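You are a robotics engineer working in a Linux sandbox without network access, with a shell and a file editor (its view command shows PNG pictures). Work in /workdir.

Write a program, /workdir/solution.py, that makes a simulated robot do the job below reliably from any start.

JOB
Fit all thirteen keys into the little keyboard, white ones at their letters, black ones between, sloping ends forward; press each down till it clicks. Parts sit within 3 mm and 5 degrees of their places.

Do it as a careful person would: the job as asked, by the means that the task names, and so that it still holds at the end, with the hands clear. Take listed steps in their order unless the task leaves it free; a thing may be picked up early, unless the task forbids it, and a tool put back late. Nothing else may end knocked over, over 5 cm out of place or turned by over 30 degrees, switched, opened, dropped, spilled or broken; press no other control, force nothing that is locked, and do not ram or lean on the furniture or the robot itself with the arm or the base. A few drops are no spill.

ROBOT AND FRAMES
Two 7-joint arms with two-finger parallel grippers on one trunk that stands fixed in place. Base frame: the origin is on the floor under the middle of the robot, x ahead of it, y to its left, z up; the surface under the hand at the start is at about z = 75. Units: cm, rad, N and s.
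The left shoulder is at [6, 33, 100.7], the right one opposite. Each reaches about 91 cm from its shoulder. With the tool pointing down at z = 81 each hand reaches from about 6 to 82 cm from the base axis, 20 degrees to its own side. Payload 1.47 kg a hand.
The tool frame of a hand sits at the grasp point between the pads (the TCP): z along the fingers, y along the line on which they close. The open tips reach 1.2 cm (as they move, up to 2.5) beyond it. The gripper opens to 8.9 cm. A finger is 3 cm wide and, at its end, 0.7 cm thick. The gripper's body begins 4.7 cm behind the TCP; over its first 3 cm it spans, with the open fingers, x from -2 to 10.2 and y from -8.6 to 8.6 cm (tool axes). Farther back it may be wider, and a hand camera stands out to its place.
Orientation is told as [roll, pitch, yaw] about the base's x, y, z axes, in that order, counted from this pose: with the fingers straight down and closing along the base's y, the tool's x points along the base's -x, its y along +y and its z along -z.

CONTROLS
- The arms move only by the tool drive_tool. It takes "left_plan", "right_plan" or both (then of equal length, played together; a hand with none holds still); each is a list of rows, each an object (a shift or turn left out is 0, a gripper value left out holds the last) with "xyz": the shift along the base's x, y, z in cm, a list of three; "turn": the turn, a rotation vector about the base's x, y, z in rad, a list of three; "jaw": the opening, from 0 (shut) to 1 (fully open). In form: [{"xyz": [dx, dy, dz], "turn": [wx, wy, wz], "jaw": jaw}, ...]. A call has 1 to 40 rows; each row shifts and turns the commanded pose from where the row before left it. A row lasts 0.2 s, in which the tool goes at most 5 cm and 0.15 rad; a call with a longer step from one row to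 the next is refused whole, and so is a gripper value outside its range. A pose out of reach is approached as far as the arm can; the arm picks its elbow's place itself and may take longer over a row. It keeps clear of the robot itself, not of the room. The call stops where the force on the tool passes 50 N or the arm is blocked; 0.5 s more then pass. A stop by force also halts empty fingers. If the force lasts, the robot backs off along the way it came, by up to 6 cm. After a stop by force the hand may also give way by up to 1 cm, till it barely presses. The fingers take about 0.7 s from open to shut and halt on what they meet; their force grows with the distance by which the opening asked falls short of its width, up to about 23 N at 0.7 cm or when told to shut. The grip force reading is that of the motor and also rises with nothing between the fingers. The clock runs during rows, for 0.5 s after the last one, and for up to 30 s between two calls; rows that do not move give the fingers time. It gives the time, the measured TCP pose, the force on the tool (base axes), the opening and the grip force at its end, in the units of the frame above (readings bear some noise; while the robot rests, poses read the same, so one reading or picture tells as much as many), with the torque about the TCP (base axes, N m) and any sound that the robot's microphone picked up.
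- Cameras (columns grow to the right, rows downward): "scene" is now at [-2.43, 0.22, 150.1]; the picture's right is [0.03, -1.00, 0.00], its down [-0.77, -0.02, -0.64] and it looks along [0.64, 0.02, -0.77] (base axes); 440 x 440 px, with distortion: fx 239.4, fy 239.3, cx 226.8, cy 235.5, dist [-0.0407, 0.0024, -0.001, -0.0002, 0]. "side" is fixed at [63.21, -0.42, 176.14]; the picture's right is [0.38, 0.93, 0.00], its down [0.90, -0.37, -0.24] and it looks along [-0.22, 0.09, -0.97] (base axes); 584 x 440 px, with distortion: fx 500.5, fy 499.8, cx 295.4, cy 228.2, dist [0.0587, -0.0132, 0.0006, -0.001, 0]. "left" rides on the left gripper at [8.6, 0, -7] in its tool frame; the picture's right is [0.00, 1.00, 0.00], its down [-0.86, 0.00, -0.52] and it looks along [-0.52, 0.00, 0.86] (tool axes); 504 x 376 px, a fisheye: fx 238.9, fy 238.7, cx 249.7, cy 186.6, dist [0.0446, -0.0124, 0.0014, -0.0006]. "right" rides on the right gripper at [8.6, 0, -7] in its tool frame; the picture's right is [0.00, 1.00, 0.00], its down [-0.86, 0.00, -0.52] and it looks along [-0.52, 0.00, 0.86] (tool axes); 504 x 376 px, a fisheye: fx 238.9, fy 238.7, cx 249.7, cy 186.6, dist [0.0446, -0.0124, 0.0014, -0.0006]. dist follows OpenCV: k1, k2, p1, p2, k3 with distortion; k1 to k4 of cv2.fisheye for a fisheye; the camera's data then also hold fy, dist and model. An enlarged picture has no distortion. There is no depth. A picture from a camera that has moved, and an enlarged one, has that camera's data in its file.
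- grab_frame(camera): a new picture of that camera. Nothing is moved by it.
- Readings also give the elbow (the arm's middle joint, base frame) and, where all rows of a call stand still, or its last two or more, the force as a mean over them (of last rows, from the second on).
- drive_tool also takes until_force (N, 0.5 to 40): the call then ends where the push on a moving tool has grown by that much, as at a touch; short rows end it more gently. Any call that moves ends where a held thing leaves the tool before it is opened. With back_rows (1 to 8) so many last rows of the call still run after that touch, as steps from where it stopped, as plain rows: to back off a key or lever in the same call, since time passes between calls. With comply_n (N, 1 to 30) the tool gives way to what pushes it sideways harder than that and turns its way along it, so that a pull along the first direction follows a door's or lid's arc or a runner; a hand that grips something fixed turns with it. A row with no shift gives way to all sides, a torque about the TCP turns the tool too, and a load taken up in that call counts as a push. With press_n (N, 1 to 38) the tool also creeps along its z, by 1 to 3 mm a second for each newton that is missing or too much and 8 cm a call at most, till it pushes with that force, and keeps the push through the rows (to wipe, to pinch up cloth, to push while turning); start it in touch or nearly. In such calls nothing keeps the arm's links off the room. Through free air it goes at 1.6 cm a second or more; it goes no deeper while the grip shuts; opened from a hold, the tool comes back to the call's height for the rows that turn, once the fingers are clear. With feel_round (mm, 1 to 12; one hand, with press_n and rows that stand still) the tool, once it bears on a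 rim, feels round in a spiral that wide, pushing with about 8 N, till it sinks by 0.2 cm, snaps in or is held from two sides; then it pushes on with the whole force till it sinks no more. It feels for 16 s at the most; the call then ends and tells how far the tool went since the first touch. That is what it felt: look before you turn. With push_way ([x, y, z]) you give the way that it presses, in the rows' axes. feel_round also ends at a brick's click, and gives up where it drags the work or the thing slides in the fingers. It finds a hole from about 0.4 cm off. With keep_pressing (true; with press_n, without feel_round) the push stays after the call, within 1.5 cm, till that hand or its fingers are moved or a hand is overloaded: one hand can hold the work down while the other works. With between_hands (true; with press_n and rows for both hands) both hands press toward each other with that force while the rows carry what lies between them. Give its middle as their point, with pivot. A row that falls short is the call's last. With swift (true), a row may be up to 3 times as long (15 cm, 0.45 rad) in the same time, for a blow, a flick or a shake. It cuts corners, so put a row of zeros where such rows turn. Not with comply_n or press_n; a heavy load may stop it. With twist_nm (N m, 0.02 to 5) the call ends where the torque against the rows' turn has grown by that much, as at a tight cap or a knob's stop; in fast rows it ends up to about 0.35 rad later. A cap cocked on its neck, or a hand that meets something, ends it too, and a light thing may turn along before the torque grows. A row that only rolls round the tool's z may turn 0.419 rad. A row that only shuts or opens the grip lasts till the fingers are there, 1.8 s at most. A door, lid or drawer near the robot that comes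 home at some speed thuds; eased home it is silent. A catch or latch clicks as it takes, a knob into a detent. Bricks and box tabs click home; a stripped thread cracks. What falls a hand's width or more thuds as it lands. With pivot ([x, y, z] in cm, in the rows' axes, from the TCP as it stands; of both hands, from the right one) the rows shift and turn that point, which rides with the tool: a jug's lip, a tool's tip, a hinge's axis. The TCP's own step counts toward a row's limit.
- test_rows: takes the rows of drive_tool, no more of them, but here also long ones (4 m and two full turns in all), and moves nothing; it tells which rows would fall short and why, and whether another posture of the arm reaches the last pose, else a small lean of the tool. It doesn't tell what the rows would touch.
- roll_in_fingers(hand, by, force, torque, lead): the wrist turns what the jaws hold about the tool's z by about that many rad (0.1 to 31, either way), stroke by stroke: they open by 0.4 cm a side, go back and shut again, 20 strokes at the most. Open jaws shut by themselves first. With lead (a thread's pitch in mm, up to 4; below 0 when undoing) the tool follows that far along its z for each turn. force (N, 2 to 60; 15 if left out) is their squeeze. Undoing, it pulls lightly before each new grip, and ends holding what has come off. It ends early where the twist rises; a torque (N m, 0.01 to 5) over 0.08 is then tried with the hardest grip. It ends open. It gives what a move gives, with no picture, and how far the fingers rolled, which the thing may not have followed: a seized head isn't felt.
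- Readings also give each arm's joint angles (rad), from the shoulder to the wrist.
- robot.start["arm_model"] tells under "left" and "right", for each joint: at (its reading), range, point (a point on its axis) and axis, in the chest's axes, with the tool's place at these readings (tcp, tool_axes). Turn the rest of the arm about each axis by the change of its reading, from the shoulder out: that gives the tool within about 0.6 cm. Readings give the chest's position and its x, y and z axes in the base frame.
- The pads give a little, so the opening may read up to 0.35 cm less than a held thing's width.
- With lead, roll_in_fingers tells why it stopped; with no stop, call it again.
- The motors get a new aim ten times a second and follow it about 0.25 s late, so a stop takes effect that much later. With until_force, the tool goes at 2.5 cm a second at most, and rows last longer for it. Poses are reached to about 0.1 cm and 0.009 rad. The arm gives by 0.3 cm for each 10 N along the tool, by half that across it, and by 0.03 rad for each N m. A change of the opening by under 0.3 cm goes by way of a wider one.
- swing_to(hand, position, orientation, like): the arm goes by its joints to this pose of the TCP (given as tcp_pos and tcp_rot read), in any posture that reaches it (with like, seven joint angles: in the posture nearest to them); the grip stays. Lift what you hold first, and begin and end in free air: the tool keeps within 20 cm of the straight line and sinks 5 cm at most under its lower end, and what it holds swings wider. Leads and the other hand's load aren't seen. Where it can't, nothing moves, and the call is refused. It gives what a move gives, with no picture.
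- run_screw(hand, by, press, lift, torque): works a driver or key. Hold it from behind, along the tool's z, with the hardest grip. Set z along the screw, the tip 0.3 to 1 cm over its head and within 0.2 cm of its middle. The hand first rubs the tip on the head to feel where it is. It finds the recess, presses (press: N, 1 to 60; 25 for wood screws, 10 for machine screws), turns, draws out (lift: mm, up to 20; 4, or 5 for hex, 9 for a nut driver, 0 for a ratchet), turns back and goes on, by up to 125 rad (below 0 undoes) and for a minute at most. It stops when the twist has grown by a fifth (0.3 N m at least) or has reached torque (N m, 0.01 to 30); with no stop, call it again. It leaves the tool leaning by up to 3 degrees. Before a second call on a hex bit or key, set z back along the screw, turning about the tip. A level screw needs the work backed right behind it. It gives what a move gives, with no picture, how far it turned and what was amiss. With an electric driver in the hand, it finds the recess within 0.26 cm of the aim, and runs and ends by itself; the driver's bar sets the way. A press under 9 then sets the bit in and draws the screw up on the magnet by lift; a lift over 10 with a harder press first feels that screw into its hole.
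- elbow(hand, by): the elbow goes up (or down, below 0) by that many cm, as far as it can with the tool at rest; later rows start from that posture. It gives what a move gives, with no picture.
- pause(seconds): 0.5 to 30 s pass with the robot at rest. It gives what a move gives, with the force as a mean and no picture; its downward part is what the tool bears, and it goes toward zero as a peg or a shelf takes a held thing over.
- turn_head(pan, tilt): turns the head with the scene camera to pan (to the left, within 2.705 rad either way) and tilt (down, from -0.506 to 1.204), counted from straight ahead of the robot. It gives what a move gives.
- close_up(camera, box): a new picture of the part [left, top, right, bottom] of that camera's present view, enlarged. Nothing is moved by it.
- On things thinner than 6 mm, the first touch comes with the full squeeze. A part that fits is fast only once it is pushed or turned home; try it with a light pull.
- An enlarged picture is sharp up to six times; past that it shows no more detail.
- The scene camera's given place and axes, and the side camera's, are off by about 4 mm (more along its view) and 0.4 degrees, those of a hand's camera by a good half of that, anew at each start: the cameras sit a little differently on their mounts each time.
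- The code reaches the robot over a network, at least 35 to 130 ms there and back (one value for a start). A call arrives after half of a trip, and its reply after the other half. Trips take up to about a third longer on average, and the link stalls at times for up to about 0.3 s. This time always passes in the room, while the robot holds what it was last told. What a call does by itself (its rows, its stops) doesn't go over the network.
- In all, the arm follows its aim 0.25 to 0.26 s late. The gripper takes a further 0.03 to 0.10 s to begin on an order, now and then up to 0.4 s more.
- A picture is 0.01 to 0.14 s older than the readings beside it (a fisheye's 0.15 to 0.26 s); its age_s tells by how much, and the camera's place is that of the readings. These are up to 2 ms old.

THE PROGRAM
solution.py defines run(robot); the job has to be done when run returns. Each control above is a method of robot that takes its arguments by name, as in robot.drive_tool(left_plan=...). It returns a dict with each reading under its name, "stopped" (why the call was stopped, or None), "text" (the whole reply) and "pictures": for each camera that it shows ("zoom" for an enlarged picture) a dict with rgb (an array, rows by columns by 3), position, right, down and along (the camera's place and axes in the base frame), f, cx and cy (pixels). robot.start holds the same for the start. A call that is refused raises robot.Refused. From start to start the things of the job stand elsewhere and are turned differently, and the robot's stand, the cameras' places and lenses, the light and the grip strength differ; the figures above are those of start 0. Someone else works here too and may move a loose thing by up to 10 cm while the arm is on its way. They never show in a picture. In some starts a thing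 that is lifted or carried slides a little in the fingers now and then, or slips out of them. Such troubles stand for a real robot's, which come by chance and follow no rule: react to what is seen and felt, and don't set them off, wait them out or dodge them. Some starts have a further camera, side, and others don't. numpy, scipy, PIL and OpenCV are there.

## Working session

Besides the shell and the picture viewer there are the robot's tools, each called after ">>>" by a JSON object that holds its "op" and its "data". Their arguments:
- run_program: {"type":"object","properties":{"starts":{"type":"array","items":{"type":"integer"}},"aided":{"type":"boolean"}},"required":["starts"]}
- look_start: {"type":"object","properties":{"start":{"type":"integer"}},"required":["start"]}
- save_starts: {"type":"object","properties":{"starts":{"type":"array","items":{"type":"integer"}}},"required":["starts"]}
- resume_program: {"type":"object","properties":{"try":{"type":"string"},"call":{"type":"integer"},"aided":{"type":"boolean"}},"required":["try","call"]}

Start 0 reads:
time: 0.0
left_tcp_pos: [44.94, 25.68, 103.62]
left_tcp_rot: [0.0, 0.0, 0.0]
left_wrist_force: [-0.1, -0.4, -0.1]
left_wrist_torque: [-0.02, -0.02, 0.0]
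left_gripper_width: 8.89
left_gripper_force: 0.1
left_joint angles: [1.26, -0.485, -0.878, 2.115, -0.375, 1.367, -2.62]
left_elbow: [6.48, 44.24, 128.13]
right_tcp_pos: [44.09, -14.05, 102.86]
right_tcp_rot: [0.0, 0.0, 0.0]
right_wrist_force: [0.1, -0.2, -0.8]
right_wrist_torque: [0.0, 0.0, 0.05]
right_gripper_width: 8.88
right_gripper_force: 0.2
right_joint angles: [1.456, -0.297, -0.88, 2.049, -0.237, 1.293, -2.478]
right_elbow: [9.31, -38.86, 129.85]
chest position: [-0.02, 0.01, 100.72]
chest axes: [[1.0, -0.0002, 0.0], [0.0002, 1.0, 0.0], [0.0, 0.0, 1.0]]
head pan, tilt: [0.03, 0.874]
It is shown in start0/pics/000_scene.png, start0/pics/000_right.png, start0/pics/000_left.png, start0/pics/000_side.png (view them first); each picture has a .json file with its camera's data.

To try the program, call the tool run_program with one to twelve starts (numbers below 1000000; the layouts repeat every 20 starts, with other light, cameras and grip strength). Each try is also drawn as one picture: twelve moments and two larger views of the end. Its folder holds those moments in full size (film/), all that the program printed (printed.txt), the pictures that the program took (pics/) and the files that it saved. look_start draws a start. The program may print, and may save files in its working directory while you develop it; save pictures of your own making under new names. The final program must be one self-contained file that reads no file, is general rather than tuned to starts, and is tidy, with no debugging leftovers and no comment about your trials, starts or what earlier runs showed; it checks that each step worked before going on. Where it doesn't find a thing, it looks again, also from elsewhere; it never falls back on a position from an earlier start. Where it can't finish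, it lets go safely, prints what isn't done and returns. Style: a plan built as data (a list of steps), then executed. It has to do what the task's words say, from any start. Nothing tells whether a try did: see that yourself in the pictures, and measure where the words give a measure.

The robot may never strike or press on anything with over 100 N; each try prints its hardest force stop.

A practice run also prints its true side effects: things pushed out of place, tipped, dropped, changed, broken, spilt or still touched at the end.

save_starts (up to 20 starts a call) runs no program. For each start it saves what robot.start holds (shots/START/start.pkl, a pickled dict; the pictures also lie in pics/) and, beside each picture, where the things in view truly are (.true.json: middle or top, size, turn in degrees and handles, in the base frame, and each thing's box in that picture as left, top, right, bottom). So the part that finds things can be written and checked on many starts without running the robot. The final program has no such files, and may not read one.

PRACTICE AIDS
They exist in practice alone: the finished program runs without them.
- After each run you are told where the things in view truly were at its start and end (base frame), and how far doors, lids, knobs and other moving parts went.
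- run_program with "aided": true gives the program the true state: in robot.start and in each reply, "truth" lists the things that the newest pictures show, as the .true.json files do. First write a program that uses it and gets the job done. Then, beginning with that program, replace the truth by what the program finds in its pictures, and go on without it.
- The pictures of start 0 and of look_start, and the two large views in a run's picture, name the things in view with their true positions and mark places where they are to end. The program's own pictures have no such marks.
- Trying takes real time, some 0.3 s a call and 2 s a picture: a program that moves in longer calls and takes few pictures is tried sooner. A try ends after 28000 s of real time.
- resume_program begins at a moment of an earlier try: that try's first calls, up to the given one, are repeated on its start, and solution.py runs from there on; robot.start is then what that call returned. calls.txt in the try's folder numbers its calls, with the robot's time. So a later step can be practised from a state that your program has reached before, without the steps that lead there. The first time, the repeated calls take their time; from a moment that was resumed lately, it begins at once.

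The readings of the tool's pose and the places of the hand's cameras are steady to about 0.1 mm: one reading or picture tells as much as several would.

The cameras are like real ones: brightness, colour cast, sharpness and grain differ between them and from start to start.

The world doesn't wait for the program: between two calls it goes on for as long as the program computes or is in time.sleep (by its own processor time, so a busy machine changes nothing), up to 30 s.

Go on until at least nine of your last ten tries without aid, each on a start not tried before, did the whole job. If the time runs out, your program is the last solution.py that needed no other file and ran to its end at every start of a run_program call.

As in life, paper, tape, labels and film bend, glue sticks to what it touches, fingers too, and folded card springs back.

```bash
cd /workdir; ls -laR . | head -50; for f in start0/pics/*.json; do echo $f; cat $f; echo; done; nproc; free -g; python3 -c "import numpy, scipy, cv2, PIL; print(numpy.__version__, scipy.__version__, cv2.__version__, PIL.__version__)"
```

```text
.:
total 16
drwxr-xr-x  4 agent agent 4096 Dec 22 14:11 .
drwxr-xr-x 22 root  root  4096 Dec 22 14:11 ..
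drwxr-xr-x  2 agent agent 4096 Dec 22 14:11 pics
drwxr-xr-x  3 agent agent 4096 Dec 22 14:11 start0

./pics:
total 8
drwxr-xr-x 2 agent agent 4096 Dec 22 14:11 .
drwxr-xr-x 4 agent agent 4096 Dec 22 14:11 ..

./start0:
total 12
drwxr-xr-x 3 agent agent 4096 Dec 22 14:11 .
drwxr-xr-x 4 agent agent 4096 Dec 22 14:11 ..
drwxr-xr-x 2 agent agent 4096 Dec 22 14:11 pics

./start0/pics:
total 1256
drwxr-xr-x 2 agent agent   4096 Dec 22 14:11 .
drwxr-xr-x 3 agent agent   4096 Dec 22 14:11 ..
-rw-r--r-- 1 agent agent    269 Jan  1  1970 000_left.json
-rw-r--r-- 1 agent agent 280623 Jan  1  1970 000_left.png
-rw-r--r-- 1 agent agent    270 Jan  1  1970 000_right.json
-rw-r--r-- 1 agent agent 285989 Jan  1  1970 000_right.png
-rw-r--r-- 1 agent agent    273 Jan  1  1970 000_scene.json
-rw-r--r-- 1 agent agent 319127 Jan  1  1970 000_scene.png
-rw-r--r-- 1 agent agent    272 Jan  1  1970 000_side.json
-rw-r--r-- 1 agent agent 370488 Jan  1  1970 000_side.png
start0/pics/000_left.json
{"position": [36.31, 25.63, 110.56], "right": [-0.001, 1.0, 0.0004], "down": [0.8558, 0.0007, 0.5173], "along": [0.5173, 0.0008, -0.8558], "f": 238.9, "cx": 249.7, "cy": 186.6, "fy": 238.7, "dist": [0.0446, -0.0124, 0.0014, -0.0006], "model": "fisheye", "age_s": 0.208}
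start0/pics/000_right.json
{"position": [35.58, -13.97, 109.75], "right": [-0.0011, 1.0, 0.0002], "down": [0.8558, 0.0009, 0.5174], "along": [0.5174, 0.0008, -0.8558], "f": 238.9, "cx": 249.7, "cy": 186.6, "fy": 238.7, "dist": [0.0446, -0.0124, 0.0014, -0.0006], "model": "fisheye", "age_s": 0.21}
start0/pics/000_scene.json
{"position": [-2.43, 0.22, 150.1], "right": [0.0288, -0.9996, 0.0], "down": [-0.7669, -0.0221, -0.6413], "along": [0.6411, 0.0184, -0.7673], "f": 239.4, "cx": 226.8, "cy": 235.5, "fy": 239.3, "dist": [-0.0407, 0.0024, -0.001, -0.0002, 0], "model": "radial", "age_s": 0.031}
start0/pics/000_side.json
{"position": [63.21, -0.42, 176.14], "right": [0.3798, 0.9251, 0.0], "down": [0.8988, -0.369, -0.2365], "along": [-0.2188, 0.0898, -0.9716], "f": 500.5, "cx": 295.4, "cy": 228.2, "fy": 499.8, "dist": [0.0587, -0.0132, 0.0006, -0.001, 0], "model": "radial", "age_s": 0.023}
2
               total        used        free      shared  buff/cache   available
Mem:               3           0           3           0           0           3
Swap:              0           0           0
2.3.5 1.16.1 4.12.0 12.3.0
```

View /workdir/start0/pics/000_scene.png

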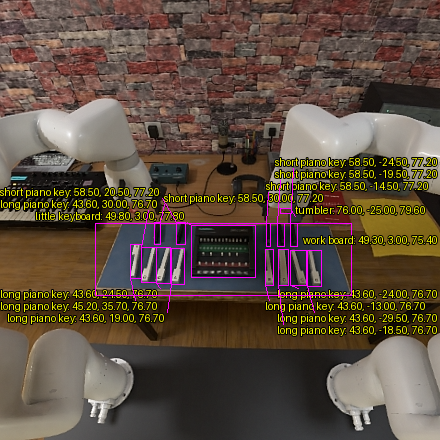

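View /workdir/start0/pics/000_right.png

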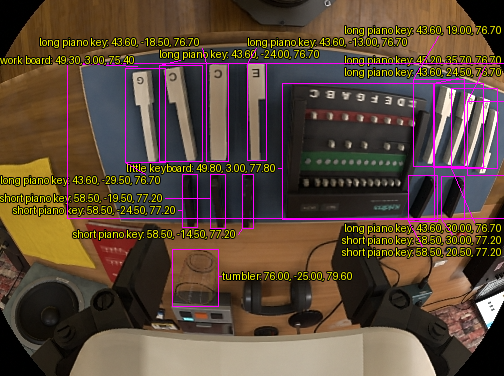

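View /workdir/start0/pics/000_left.png

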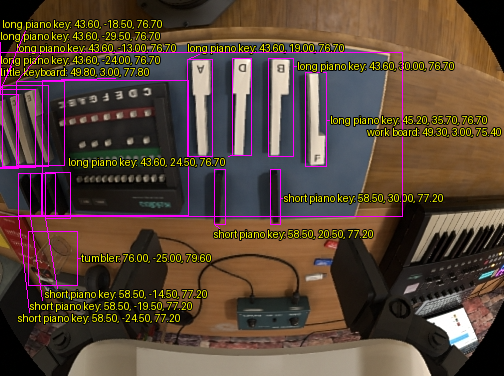

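View /workdir/start0/pics/000_side.png

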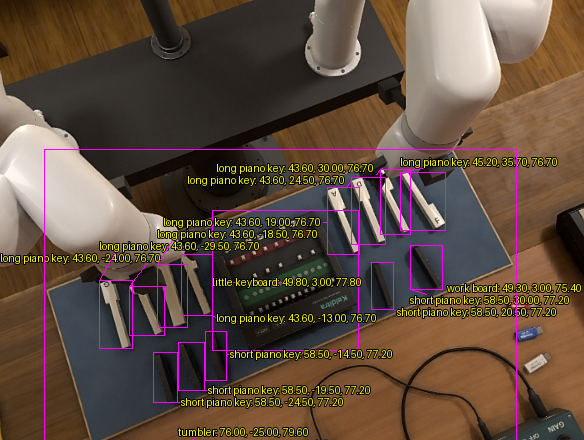

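>>> {"op": "save_starts", "data": {"starts": [0,1,2,3,4,5,6,7,8,9,10,11,12,13,14,15,16,17,18,19]}}

```text
shots/0: start.pkl, pics/000_scene.true.json, pics/000_right.true.json, pics/000_left.true.json, pics/000_side.true.json
shots/1: start.pkl, pics/000_scene.true.json, pics/000_right.true.json, pics/000_left.true.json, pics/000_side.true.json
shots/2: start.pkl, pics/000_scene.true.json, pics/000_right.true.json, pics/000_left.true.json, pics/000_side.true.json
shots/3: start.pkl, pics/000_scene.true.json, pics/000_right.true.json, pics/000_left.true.json, pics/000_side.true.json
shots/4: start.pkl, pics/000_scene.true.json, pics/000_right.true.json, pics/000_left.true.json, pics/000_side.true.json
shots/5: start.pkl, pics/000_scene.true.json, pics/000_right.true.json, pics/000_left.true.json, pics/000_side.true.json
shots/6: start.pkl, pics/000_scene.true.json, pics/000_right.true.json, pics/000_left.true.json, pics/000_side.true.json
shots/7: start.pkl, pics/000_scene.true.json, pics/000_right.true.json, pics/000_left.true.json, pics/000_side.true.json
shots/8: start.pkl, pics/000_scene.true.json, pics/000_right.true.json, pics/000_left.true.json, pics/000_side.true.json
shots/9: start.pkl, pics/000_scene.true.json, pics/000_right.true.json, pics/000_left.true.json, pics/000_side.true.json
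shots/10: start.pkl, pics/000_scene.true.json, pics/000_right.true.json, pics/000_left.true.json, pics/000_side.true.json
shots/11: start.pkl, pics/000_scene.true.json, pics/000_right.true.json, pics/000_left.true.json, pics/000_side.true.json
shots/12: start.pkl, pics/000_scene.true.json, pics/000_right.true.json, pics/000_left.true.json, pics/000_side.true.json
shots/13: start.pkl, pics/000_scene.true.json, pics/000_right.true.json, pics/000_left.true.json, pics/000_side.true.json
shots/14: start.pkl, pics/000_scene.true.json, pics/000_right.true.json, pics/000_left.true.json, pics/000_side.true.json
shots/15: start.pkl, pics/000_scene.true.json, pics/000_right.true.json, pics/000_left.true.json, pics/000_side.true.json
shots/16: start.pkl, pics/000_scene.true.json, pics/000_right.true.json, pics/000_left.true.json, pics/000_side.true.json
shots/17: start.pkl, pics/000_scene.true.json, pics/000_right.true.json, pics/000_left.true.json, pics/000_side.true.json
shots/18: start.pkl, pics/000_scene.true.json, pics/000_right.true.json, pics/000_left.true.json, pics/000_side.true.json
shots/19: start.pkl, pics/000_scene.true.json, pics/000_right.true.json, pics/000_left.true.json, pics/000_side.true.json
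```

>>> {"op": "look_start", "data": {"start": 1}}

```text
time: 0.0
left_tcp_pos: [42.19, 18.97, 107.75]
left_tcp_rot: [0.0, 0.0, 0.0]
left_wrist_force: [-0.9, -0.5, -0.2]
left_wrist_torque: [-0.01, 0.02, -0.04]
left_gripper_width: 8.9
left_gripper_force: 0.1
left_joint angles: [0.67, -0.318, -0.251, 2.035, -0.079, 1.415, -2.698]
left_elbow: [3.68, 36.66, 130.04]
right_tcp_pos: [44.17, -13.77, 100.61]
right_tcp_rot: [0.0, 0.0, 0.0]
right_wrist_force: [0.1, 0.2, -0.1]
right_wrist_torque: [-0.01, 0.0, 0.01]
right_gripper_width: 8.9
right_gripper_force: 0.1
right_joint angles: [1.08, -0.195, -0.569, 2.103, -0.112, 1.206, -2.581]
right_elbow: [7.7, -35.63, 130.06]
chest position: [-0.0, -0.0, 100.71]
chest axes: [[1.0, -0.0002, 0.0], [0.0002, 1.0, 0.0], [0.0, 0.0, 1.0]]
head pan, tilt: [0.026, 0.953]
pictures: runs/002_start1/pics/000_scene.png, runs/002_start1/pics/000_right.png, runs/002_start1/pics/000_left.png, runs/002_start1/pics/000_side.png
```

```bash
cd /workdir; ls shots/0 shots/0/pics; cat shots/0/pics/000_scene.true.json; echo; python3 -c "
import pickle
d=pickle.load(open('shots/0/start.pkl','rb'))
for k,v in d.items():
    if k=='pictures':
        for c,p in v.items():
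            print(c,{a:(b.shape if hasattr(b,'shape') and b.size>20 else b) for a,b in p.items()})
    else: print(k,repr(v))
"
```

```text
shots/0:
pics
start.pkl

shots/0/pics:
000_left.json
000_left.png
000_left.true.json
000_right.json
000_right.png
000_right.true.json
000_scene.json
000_scene.png
000_scene.true.json
000_side.json
000_side.png
000_side.true.json
{"time_s": 0.0, "things": [{"name": "little keyboard", "centre": [49.8, 3.0, 77.8], "size": [22.4, 21.0, 4.1], "yaw": -90.0, "tilt": 0, "foot_top_z": [75.8, 79.9], "box": [191, 225, 255, 277]}, {"name": "long piano key", "centre": [43.6, -24.0, 76.7], "size": [2.2, 14.0, 1.8], "yaw": -86.0, "tilt": 0, "foot_top_z": [75.8, 77.6], "box": [290, 250, 306, 285]}, {"name": "long piano key", "centre": [43.6, 24.5, 76.7], "size": [2.2, 14.0, 1.8], "yaw": -93.0, "tilt": 0, "foot_top_z": [75.8, 77.6], "box": [156, 247, 170, 283]}, {"name": "long piano key", "centre": [43.6, -13.0, 76.7], "size": [2.2, 14.0, 1.8], "yaw": -88.0, "tilt": 0, "foot_top_z": [75.8, 77.6], "box": [265, 249, 273, 285]}, {"name": "long piano key", "centre": [45.2, 35.7, 76.7], "size": [2.2, 14.0, 1.8], "yaw": 96.0, "tilt": 0, "foot_top_z": [75.8, 77.6], "box": [130, 244, 141, 278]}, {"name": "long piano key", "centre": [43.6, -29.5, 76.7], "size": [2.2, 14.0, 1.8], "yaw": -92.0, "tilt": 0, "foot_top_z": [75.8, 77.6], "box": [307, 250, 321, 286]}, {"name": "long piano key", "centre": [43.6, 19.0, 76.7], "size": [2.2, 14.0, 1.8], "yaw": -92.0, "tilt": 0, "foot_top_z": [75.8, 77.6], "box": [171, 248, 184, 284]}, {"name": "long piano key", "centre": [43.6, 30.0, 76.7], "size": [2.2, 14.0, 1.8], "yaw": -89.0, "tilt": 0, "foot_top_z": [75.8, 77.6], "box": [141, 247, 156, 282]}, {"name": "long piano key", "centre": [43.6, -18.5, 76.7], "size": [2.2, 14.0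, 1.8], "yaw": -93.0, "tilt": 0, "foot_top_z": [75.8, 77.6], "box": [278, 249, 288, 285]}, {"name": "short piano key", "centre": [58.5, 30.0, 77.2], "size": [1.2, 9.1, 2.9], "yaw": -85.0, "tilt": 0, "foot_top_z": [75.8, 78.7], "box": [154, 222, 160, 244]}, {"name": "short piano key", "centre": [58.5, -14.5, 77.2], "size": [1.2, 9.1, 2.9], "yaw": -94.0, "tilt": 0, "foot_top_z": [75.8, 78.7], "box": [266, 223, 270, 246]}, {"name": "short piano key", "centre": [58.5, 20.5, 77.2], "size": [1.2, 9.1, 2.9], "yaw": -96.0, "tilt": 0, "foot_top_z": [75.8, 78.7], "box": [176, 222, 185, 244]}, {"name": "short piano key", "centre": [58.5, -19.5, 77.2], "size": [1.2, 9.1, 2.9], "yaw": -87.0, "tilt": 0, "foot_top_z": [75.8, 78.7], "box": [277, 223, 284, 246]}, {"name": "short piano key", "centre": [58.5, -24.5, 77.2], "size": [1.2, 9.1, 2.9], "yaw": -92.0, "tilt": 0, "foot_top_z": [75.8, 78.7], "box": [290, 223, 297, 246]}, {"name": "work board", "centre": [49.3, 3.0, 75.4], "size": [88.0, 31.0, 0.8], "yaw": -90.0, "tilt": 0, "foot_top_z": [75.0, 75.8], "box": [95, 223, 351, 295]}, {"name": "tumbler", "centre": [76.0, -25.0, 79.6], "size": [8.0, 7.8, 9.2], "yaw": -90.0, "tilt": 0, "foot_top_z": [75.0, 84.2], "box": [280, 208, 291, 213]}]}
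stopped None
text 'time: 0.0\nleft_tcp_pos: [44.94, 25.68, 103.62]\nleft_tcp_rot: [0.0, 0.0, 0.0]\nleft_wrist_force: [-0.1, -0.4, -0.1]\nleft_wrist_torque: [-0.02, -0.02, 0.0]\nleft_gripper_width: 8.89\nleft_gripper_force: 0.1\nleft_joint angles: [1.26, -0.485, -0.878, 2.115, -0.375, 1.367, -2.62]\nleft_elbow: [6.48, 44.24, 128.13]\nright_tcp_pos: [44.09, -14.05, 102.86]\nright_tcp_rot: [0.0, 0.0, 0.0]\nright_wrist_force: [0.1, -0.2, -0.8]\nright_wrist_torque: [0.0, 0.0, 0.05]\nright_gripper_width: 8.88\nright_gripper_force: 0.2\nright_joint angles: [1.456, -0.297, -0.88, 2.049, -0.237, 1.293, -2.478]\nright_elbow: [9.31, -38.86, 129.85]\nchest position: [-0.02, 0.01, 100.72]\nchest axes: [[1.0, -0.0002, 0.0], [0.0002, 1.0, 0.0], [0.0, 0.0, 1.0]]\nhead pan, tilt: [0.03, 0.874]'
time 0.0
left_tcp_pos [44.94, 25.68, 103.62]
left_tcp_rot [0.0, 0.0, 0.0]
left_wrist_force [-0.1, -0.4, -0.1]
left_wrist_torque [-0.02, -0.02, 0.0]
left_gripper_width 8.89
left_gripper_force 0.1
left_joint angles [1.26, -0.485, -0.878, 2.115, -0.375, 1.367, -2.62]
left_elbow [6.48, 44.24, 128.13]
right_tcp_pos [44.09, -14.05, 102.86]
right_tcp_rot [0.0, 0.0, 0.0]
right_wrist_force [0.1, -0.2, -0.8]
right_wrist_torque [0.0, 0.0, 0.05]
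right_gripper_width 8.88
right_gripper_force 0.2
right_joint angles [1.456, -0.297, -0.88, 2.049, -0.237, 1.293, -2.478]
right_elbow [9.31, -38.86, 129.85]
chest position [-0.02, 0.01, 100.72]
chest axes [[1.0, -0.0002, 0.0], [0.0002, 1.0, 0.0], [0.0, 0.0, 1.0]]
head pan, tilt [0.03, 0.874]
scene {'position': array([ -2.43,   0.22, 150.1 ]), 'right': array([ 0.0288, -0.9996,  0.    ]), 'down': array([-0.7669, -0.0221, -0.6413]), 'along': array([ 0.6411,  0.0184, -0.7673]), 'f': 239.4, 'cx': 226.8, 'cy': 235.5, 'fy': 239.3, 'dist': array([-0.0407,  0.0024, -0.001 , -0.0002,  0.    ]), 'model': 'radial', 'age_s': 0.031, 'rgb': (440, 440, 3)}
right {'position': array([ 35.58, -13.97, 109.75]), 'right': array([-1.1e-03,  1.0e+00,  2.0e-04]), 'down': array([0.8558, 0.0009, 0.5174]), 'along': array([ 5.174e-01,  8.000e-04, -8.558e-01]), 'f': 238.9, 'cx': 249.7, 'cy': 186.6, 'fy': 238.7, 'dist': array([ 0.0446, -0.0124,  0.0014, -0.0006]), 'model': 'fisheye', 'age_s': 0.21, 'rgb': (376, 504, 3)}
left {'position': array([ 36.31,  25.63, 110.56]), 'right': array([-1.e-03,  1.e+00,  4.e-04]), 'down': array([8.558e-01, 7.000e-04, 5.173e-01]), 'along': array([ 5.173e-01,  8.000e-04, -8.558e-01]), 'f': 238.9, 'cx': 249.7, 'cy': 186.6, 'fy': 238.7, 'dist': array([ 0.0446, -0.0124,  0.0014, -0.0006]), 'model': 'fisheye', 'age_s': 0.208, 'rgb': (376, 504, 3)}
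side {'position': array([ 63.21,  -0.42, 176.14]), 'right': array([0.3798, 0.9251, 0.    ]), 'down': array([ 0.8988, -0.369 , -0.2365]), 'along': array([-0.2188,  0.0898, -0.9716]), 'f': 500.5, 'cx': 295.4, 'cy': 228.2, 'fy': 499.8, 'dist': array([ 0.0587, -0.0132,  0.0006, -0.001 ,  0.    ]), 'model': 'radial', 'age_s': 0.023, 'rgb': (440, 584, 3)}
arm_model {'left': {'at': [1.25943, -0.48573, -0.87842, 2.11482, -0.37594, 1.36659, -2.62009], 'range': [[-3.05433, 3.05433], [-2.02458, 2.05949], [-3.05433, 3.05433], [-0.05236, 3.15905], [-3.05433, 3.05433], [-1.65806, 3.10669], [-3.05433, 3.05433]], 'point': [[6.0, 33.0, 0.0], [6.0, 33.0, 0.0], [1.81, 46.02, 25.91], [6.56, 44.44, 27.47], [38.33, 29.46, 27.59], [38.33, 29.46, 27.59], [44.92, 25.68, 17.89]], 'axis': [[0.0, 0.0, -1.0], [0.9519, 0.3064, 0.0], [0.143, -0.4445, -0.8843], [0.3991, 0.8435, -0.3594], [-0.849, 0.488, 0.2028], [0.4984, 0.867, 0.0001], [-0.0001, -0.0001, 1.0]], 'slides': [False, False, False, False, False, False, False], 'tcp': [44.92, 25.68, 2.91], 'tool_axes': [[-1.0, 0.0002, -0.0001], [0.0002, 1.0, 0.0001], [0.0001, 0.0001, -1.0]]}, 'right': {'at': [1.45473, -0.2974, -0.88034, 2.04884, -0.23702, 1.29311, -2.47854], 'range': [[-3.05433, 3.05433], [-2.02458, 2.05949], [-3.05433, 3.05433], [-0.05236, 3.15905], [-3.05433, 3.05433], [-1.65806, 3.10669], [-3.05433, 3.05433]], 'point': [[6.0, -33.0, 0.0], [6.0, -33.0, 0.0], [5.01, -41.53, 28.01], [9.4, -38.82, 28.99], [38.11, -18.72, 26.85], [38.11, -18.72, 26.85], [44.1, -14.04, 17.15]], 'axis': [[0.0, 0.0, 1.0], [-0.9933, 0.1157, 0.0], [-0.0339, -0.291, 0.9561], [-0.5473, 0.8059, 0.2259], [0.7581, 0.5917, -0.2741], [-0.6153, 0.7883, 0.0001], [-0.0001, 0.0001, -1.0]], 'slides': [False, False, False, False, False, False, False], 'tcp': [44.1, -14.04, 2.17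], 'tool_axes': [[-1.0, 0.0003, 0.0001], [0.0003, 1.0, 0.0001], [-0.0001, 0.0001, -1.0]]}}
```

View /workdir/runs/002_start1/pics/000_side.png

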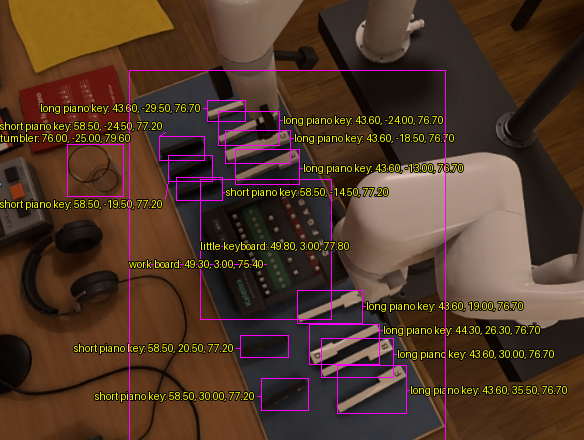

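```bash
cd /workdir; python3 -c "
import json,pickle
for s in range(20):
    th={}
    for c in ['scene','left','right','side']:
        try: d=json.load(open(f'shots/{s}/pics/000_{c}.true.json'))
        except Exception as e: continue
        for t in d['things']:
            th[(t['name'],tuple(t['centre']))]=t
    d=pickle.load(open(f'shots/{s}/start.pkl','rb'))
    print('==',s,list(d['pictures']),d['left_tcp_pos'],d['right_tcp_pos'],d['chest position'],d['head pan, tilt'])
    for n in sorted(set(k[0] for k in th)):
        print('  ',n,[ (t['centre'],t['yaw'],t['tilt']) if n not in ('long piano key','short piano key') else (t['centre'][0],t['centre'][1],t['yaw']) for k,t in sorted(th.items(),key=lambda kv:kv[0][1][1]) if k[0]==n], set(tuple(t['size']) for k,t in th.items() if k[0]==n))
"
```

```text
== 0 ['scene', 'right', 'left', 'side'] [44.94, 25.68, 103.62] [44.09, -14.05, 102.86] [-0.02, 0.01, 100.72] [0.03, 0.874]
   little keyboard [([49.8, 3.0, 77.8], -90.0, 0)] {(22.4, 21.0, 4.1)}
   long piano key [(43.6, -29.5, -92.0), (43.6, -24.0, -86.0), (43.6, -18.5, -93.0), (43.6, -13.0, -88.0), (43.6, 19.0, -92.0), (43.6, 24.5, -93.0), (43.6, 30.0, -89.0), (45.2, 35.7, 96.0)] {(2.2, 14.0, 1.8)}
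   short piano key [(58.5, -24.5, -92.0), (58.5, -19.5, -87.0), (58.5, -14.5, -94.0), (58.5, 20.5, -96.0), (58.5, 30.0, -85.0)] {(1.2, 9.1, 2.9)}
   tumbler [([76.0, -25.0, 79.6], -90.0, 0)] {(8.0, 7.8, 9.2)}
   work board [([49.3, 3.0, 75.4], -90.0, 0)] {(88.0, 31.0, 0.8)}
== 1 ['scene', 'right', 'left', 'side'] [42.19, 18.97, 107.75] [44.17, -13.77, 100.61] [-0.0, -0.0, 100.71] [0.026, 0.953]
   little keyboard [([49.8, 3.0, 77.8], -90.0, 0)] {(22.4, 21.0, 4.1)}
   long piano key [(43.6, -29.5, -92.0), (43.6, -24.0, -86.0), (43.6, -18.5, -93.0), (43.6, -13.0, -88.0), (43.6, 19.0, -92.0), (44.3, 26.3, 90.0), (43.6, 30.0, -89.0), (43.6, 35.5, -87.0)] {(2.2, 14.0, 1.8)}
   short piano key [(58.5, -24.5, -92.0), (58.5, -19.5, -87.0), (58.5, -14.5, -94.0), (58.5, 20.5, -96.0), (58.5, 30.0, -85.0)] {(1.2, 9.1, 2.9)}
   tumbler [([76.0, -25.0, 79.6], -90.0, 0)] {(8.0, 7.8, 9.2)}
   work board [([49.3, 3.0, 75.4], -90.0, 0)] {(88.0, 31.0, 0.8)}
== 2 ['scene', 'right', 'left', 'side'] [38.61, 6.53, 110.68] [41.45, -20.55, 108.45] [-0.01, 0.0, 100.68] [-0.155, 0.843]
   little keyboard [([44.8, -7.0, 77.8], -90.0, 0)] {(22.4, 21.0, 4.1)}
   long piano key [(38.6, -39.5, -92.0), (38.6, -34.0, -86.0), (38.6, -28.5, -93.0), (38.6, -23.0, -88.0), (37.5, 9.8, 86.0), (38.6, 14.5, -93.0), (38.6, 20.0, -89.0), (38.6, 25.5, -87.0)] {(2.2, 14.0, 1.8)}
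   short piano key [(54.8, -34.0, 83.0), (53.5, -29.5, -87.0), (53.5, -24.5, -94.0), (53.5, 10.5, -96.0), (53.5, 20.0, -85.0)] {(1.2, 9.1, 2.9)}
   tumbler [([71.0, -35.0, 79.6], -90.0, 0)] {(8.0, 7.8, 9.2)}
   work board [([44.3, -7.0, 75.4], -90.0, 0)] {(88.0, 31.0, 0.8)}
== 3 ['scene', 'right', 'left', 'side'] [35.54, 16.41, 110.87] [42.91, -17.38, 107.13] [-0.0, 0.0, 100.69] [-0.042, 0.84]
   little keyboard [([54.8, -2.0, 77.8], -90.0, 0)] {(22.4, 21.0, 4.1)}
   long piano key [(48.6, -34.5, -92.0), (48.6, -29.0, -86.0), (48.6, -23.5, -93.0), (48.6, -18.0, -88.0), (48.6, 14.0, -92.0), (48.6, 19.5, -93.0), (48.6, 25.0, -89.0), (51.8, 32.5, -64.0)] {(2.2, 14.0, 1.8)}
   short piano key [(63.5, -29.5, -92.0), (63.5, -24.5, -87.0), (63.5, -19.5, -94.0), (63.5, 15.5, -96.0), (63.5, 25.0, -85.0)] {(1.2, 9.1, 2.9)}
   work board [([54.3, -2.0, 75.4], -90.0, 0)] {(88.0, 31.0, 0.8)}
== 4 ['scene', 'right', 'left', 'side'] [36.54, 14.14, 110.16] [41.06, -21.37, 107.96] [-0.01, -0.0, 100.68] [-0.037, 0.915]
   little keyboard [([54.8, -7.0, 77.8], -90.0, 0)] {(22.4, 21.0, 4.1)}
   long piano key [(48.6, -39.5, -92.0), (48.6, -34.0, -86.0), (48.6, -28.5, -93.0), (48.6, -23.0, -88.0), (48.6, 9.0, -92.0), (48.6, 14.5, -93.0), (48.6, 20.0, -89.0), (51.8, 27.5, 55.0)] {(2.2, 14.0, 1.8)}
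   short piano key [(63.5, -34.5, -92.0), (63.5, -29.5, -87.0), (63.5, -24.5, -94.0), (63.5, 10.5, -96.0), (63.5, 20.0, -85.0)] {(1.2, 9.1, 2.9)}
   work board [([54.3, -7.0, 75.4], -90.0, 0)] {(88.0, 31.0, 0.8)}
== 5 ['scene', 'right', 'left', 'side'] [39.98, 23.28, 105.25] [41.89, -19.63, 106.46] [0.0, -0.0, 100.72] [0.031, 0.857]
   little keyboard [([60.9, 3.5, 77.8], 175.0, 0)] {(22.4, 21.0, 4.1)}
   long piano key [(53.6, -29.5, -92.0), (53.6, -24.0, -86.0), (53.6, -18.5, -93.0), (53.6, -13.0, -88.0), (53.6, 19.0, -92.0), (53.6, 24.5, -93.0), (53.6, 30.0, -89.0), (53.6, 35.5, -87.0)] {(2.2, 14.0, 1.8)}
   short piano key [(68.5, -24.5, -92.0), (68.5, -19.5, -87.0), (68.5, -14.5, -94.0), (68.5, 20.5, -96.0), (68.5, 30.0, -85.0)] {(1.2, 9.1, 2.9)}
   work board [([59.3, 3.0, 75.4], -90.0, 0)] {(88.0, 31.0, 0.8)}
== 6 ['scene', 'right', 'left', 'side'] [35.94, 15.53, 110.09] [40.4, -22.62, 107.02] [0.01, 0.01, 100.69] [-0.068, 0.92]
   little keyboard [([54.8, -2.0, 77.8], -90.0, 0)] {(22.4, 21.0, 4.1)}
   long piano key [(48.6, -34.5, -92.0), (48.6, -29.0, -86.0), (48.6, -23.5, -93.0), (48.6, -18.0, -88.0), (48.6, 14.0, -92.0), (48.6, 19.5, -93.0), (48.6, 25.0, -89.0), (48.6, 30.5, -87.0)] {(2.2, 14.0, 1.8)}
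   short piano key [(63.5, -29.5, -92.0), (63.5, -24.5, -87.0), (63.5, -19.5, -94.0), (63.5, 15.5, -96.0), (63.5, 25.0, -85.0)] {(1.2, 9.1, 2.9)}
   work board [([54.3, -2.0, 75.4], -90.0, 0)] {(88.0, 31.0, 0.8)}
== 7 ['scene', 'right', 'left', 'side'] [35.67, 16.16, 110.53] [36.25, -14.85, 109.95] [-0.01, 0.0, 100.68] [0.068, 0.935]
   little keyboard [([49.8, 3.0, 77.8], -90.0, 0)] {(22.4, 21.0, 4.1)}
   long piano key [(43.6, -29.5, -92.0), (43.6, -24.0, -86.0), (43.6, -18.5, -93.0), (43.6, -13.0, -88.0), (43.6, 19.0, -92.0), (43.6, 24.5, -93.0), (43.6, 30.0, -89.0), (43.6, 35.5, -87.0)] {(2.2, 14.0, 1.8)}
   short piano key [(58.5, -24.5, -92.0), (58.5, -19.5, -87.0), (58.5, -14.5, -94.0), (60.0, 21.9, 143.0), (58.5, 30.0, -85.0)] {(1.2, 9.1, 2.9)}
   work board [([49.3, 3.0, 75.4], -90.0, 0)] {(88.0, 31.0, 0.8)}
== 8 ['scene', 'right', 'left', 'side'] [35.5, 16.5, 110.76] [37.37, -11.76, 111.4] [0.01, 0.0, 100.7] [0.072, 0.969]
   little keyboard [([49.8, 3.0, 77.8], -90.0, 0)] {(22.4, 21.0, 4.1)}
   long piano key [(40.3, -29.8, 98.0), (43.6, -24.0, -86.0), (43.6, -18.5, -93.0), (43.6, -13.0, -88.0), (43.6, 19.0, -92.0), (43.6, 24.5, -93.0), (43.6, 30.0, -89.0), (43.6, 35.5, -87.0)] {(2.2, 14.0, 1.8)}
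   short piano key [(59.9, -26.4, -143.0), (58.5, -19.5, -87.0), (58.5, -14.5, -94.0), (58.5, 20.5, -96.0), (58.5, 30.0, -85.0)] {(1.2, 9.1, 2.9)}
   work board [([49.3, 3.0, 75.4], -90.0, 0)] {(88.0, 31.0, 0.8)}
== 9 ['scene', 'right', 'left', 'side'] [35.2, 17.13, 109.67] [37.98, -9.56, 108.04] [0.0, 0.01, 100.71] [0.11, 0.96]
   little keyboard [([48.3, 3.4, 77.8], -86.0, 0)] {(22.4, 21.0, 4.1)}
   long piano key [(43.6, -29.5, -92.0), (43.6, -24.0, -86.0), (43.6, -18.5, -93.0), (43.6, -13.0, -88.0), (43.6, 19.0, -92.0), (43.6, 24.5, -93.0), (43.6, 30.0, -89.0), (43.6, 35.5, -87.0)] {(2.2, 14.0, 1.8)}
   short piano key [(58.5, -24.5, -92.0), (58.5, -19.5, -87.0), (58.5, -14.5, -94.0), (58.5, 20.5, -96.0), (58.5, 30.0, -85.0)] {(1.2, 9.1, 2.9)}
   work board [([49.3, 3.0, 75.4], -90.0, 0)] {(88.0, 31.0, 0.8)}
== 10 ['scene', 'right', 'left', 'side'] [44.17, 13.8, 102.96] [35.83, -15.74, 110.16] [0.0, 0.01, 100.7] [0.044, 1.124]Traceback (most recent call last):
  File "<string>", line 13, in <module>
    print('  ',n,[ (t['centre'],t['yaw'],t['tilt']) if n not in ('long piano key','short piano key') else (t['centre'][0],t['centre'][1],t['yaw']) for k,t in sorted(th.items(),key=lambda kv:kv[0][1][1]) if k[0]==n], set(tuple(t['size']) for k,t in th.items() if k[0]==n))
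                                ~^^^^^^^
KeyError: 'yaw'
```

```bash
cd /workdir; mkdir -p view; python3 -c "
from PIL import Image
for cam in ['left','right']:
    W=Image.new('RGB',(504*4,376*5))
    for s in range(20):
        W.paste(Image.open(f'shots/{s}/pics/000_{cam}.png'),((s%4)*504,(s//4)*376))
    W.save(f'view/all_{cam}.png')
"
```

```text
(no output)
```

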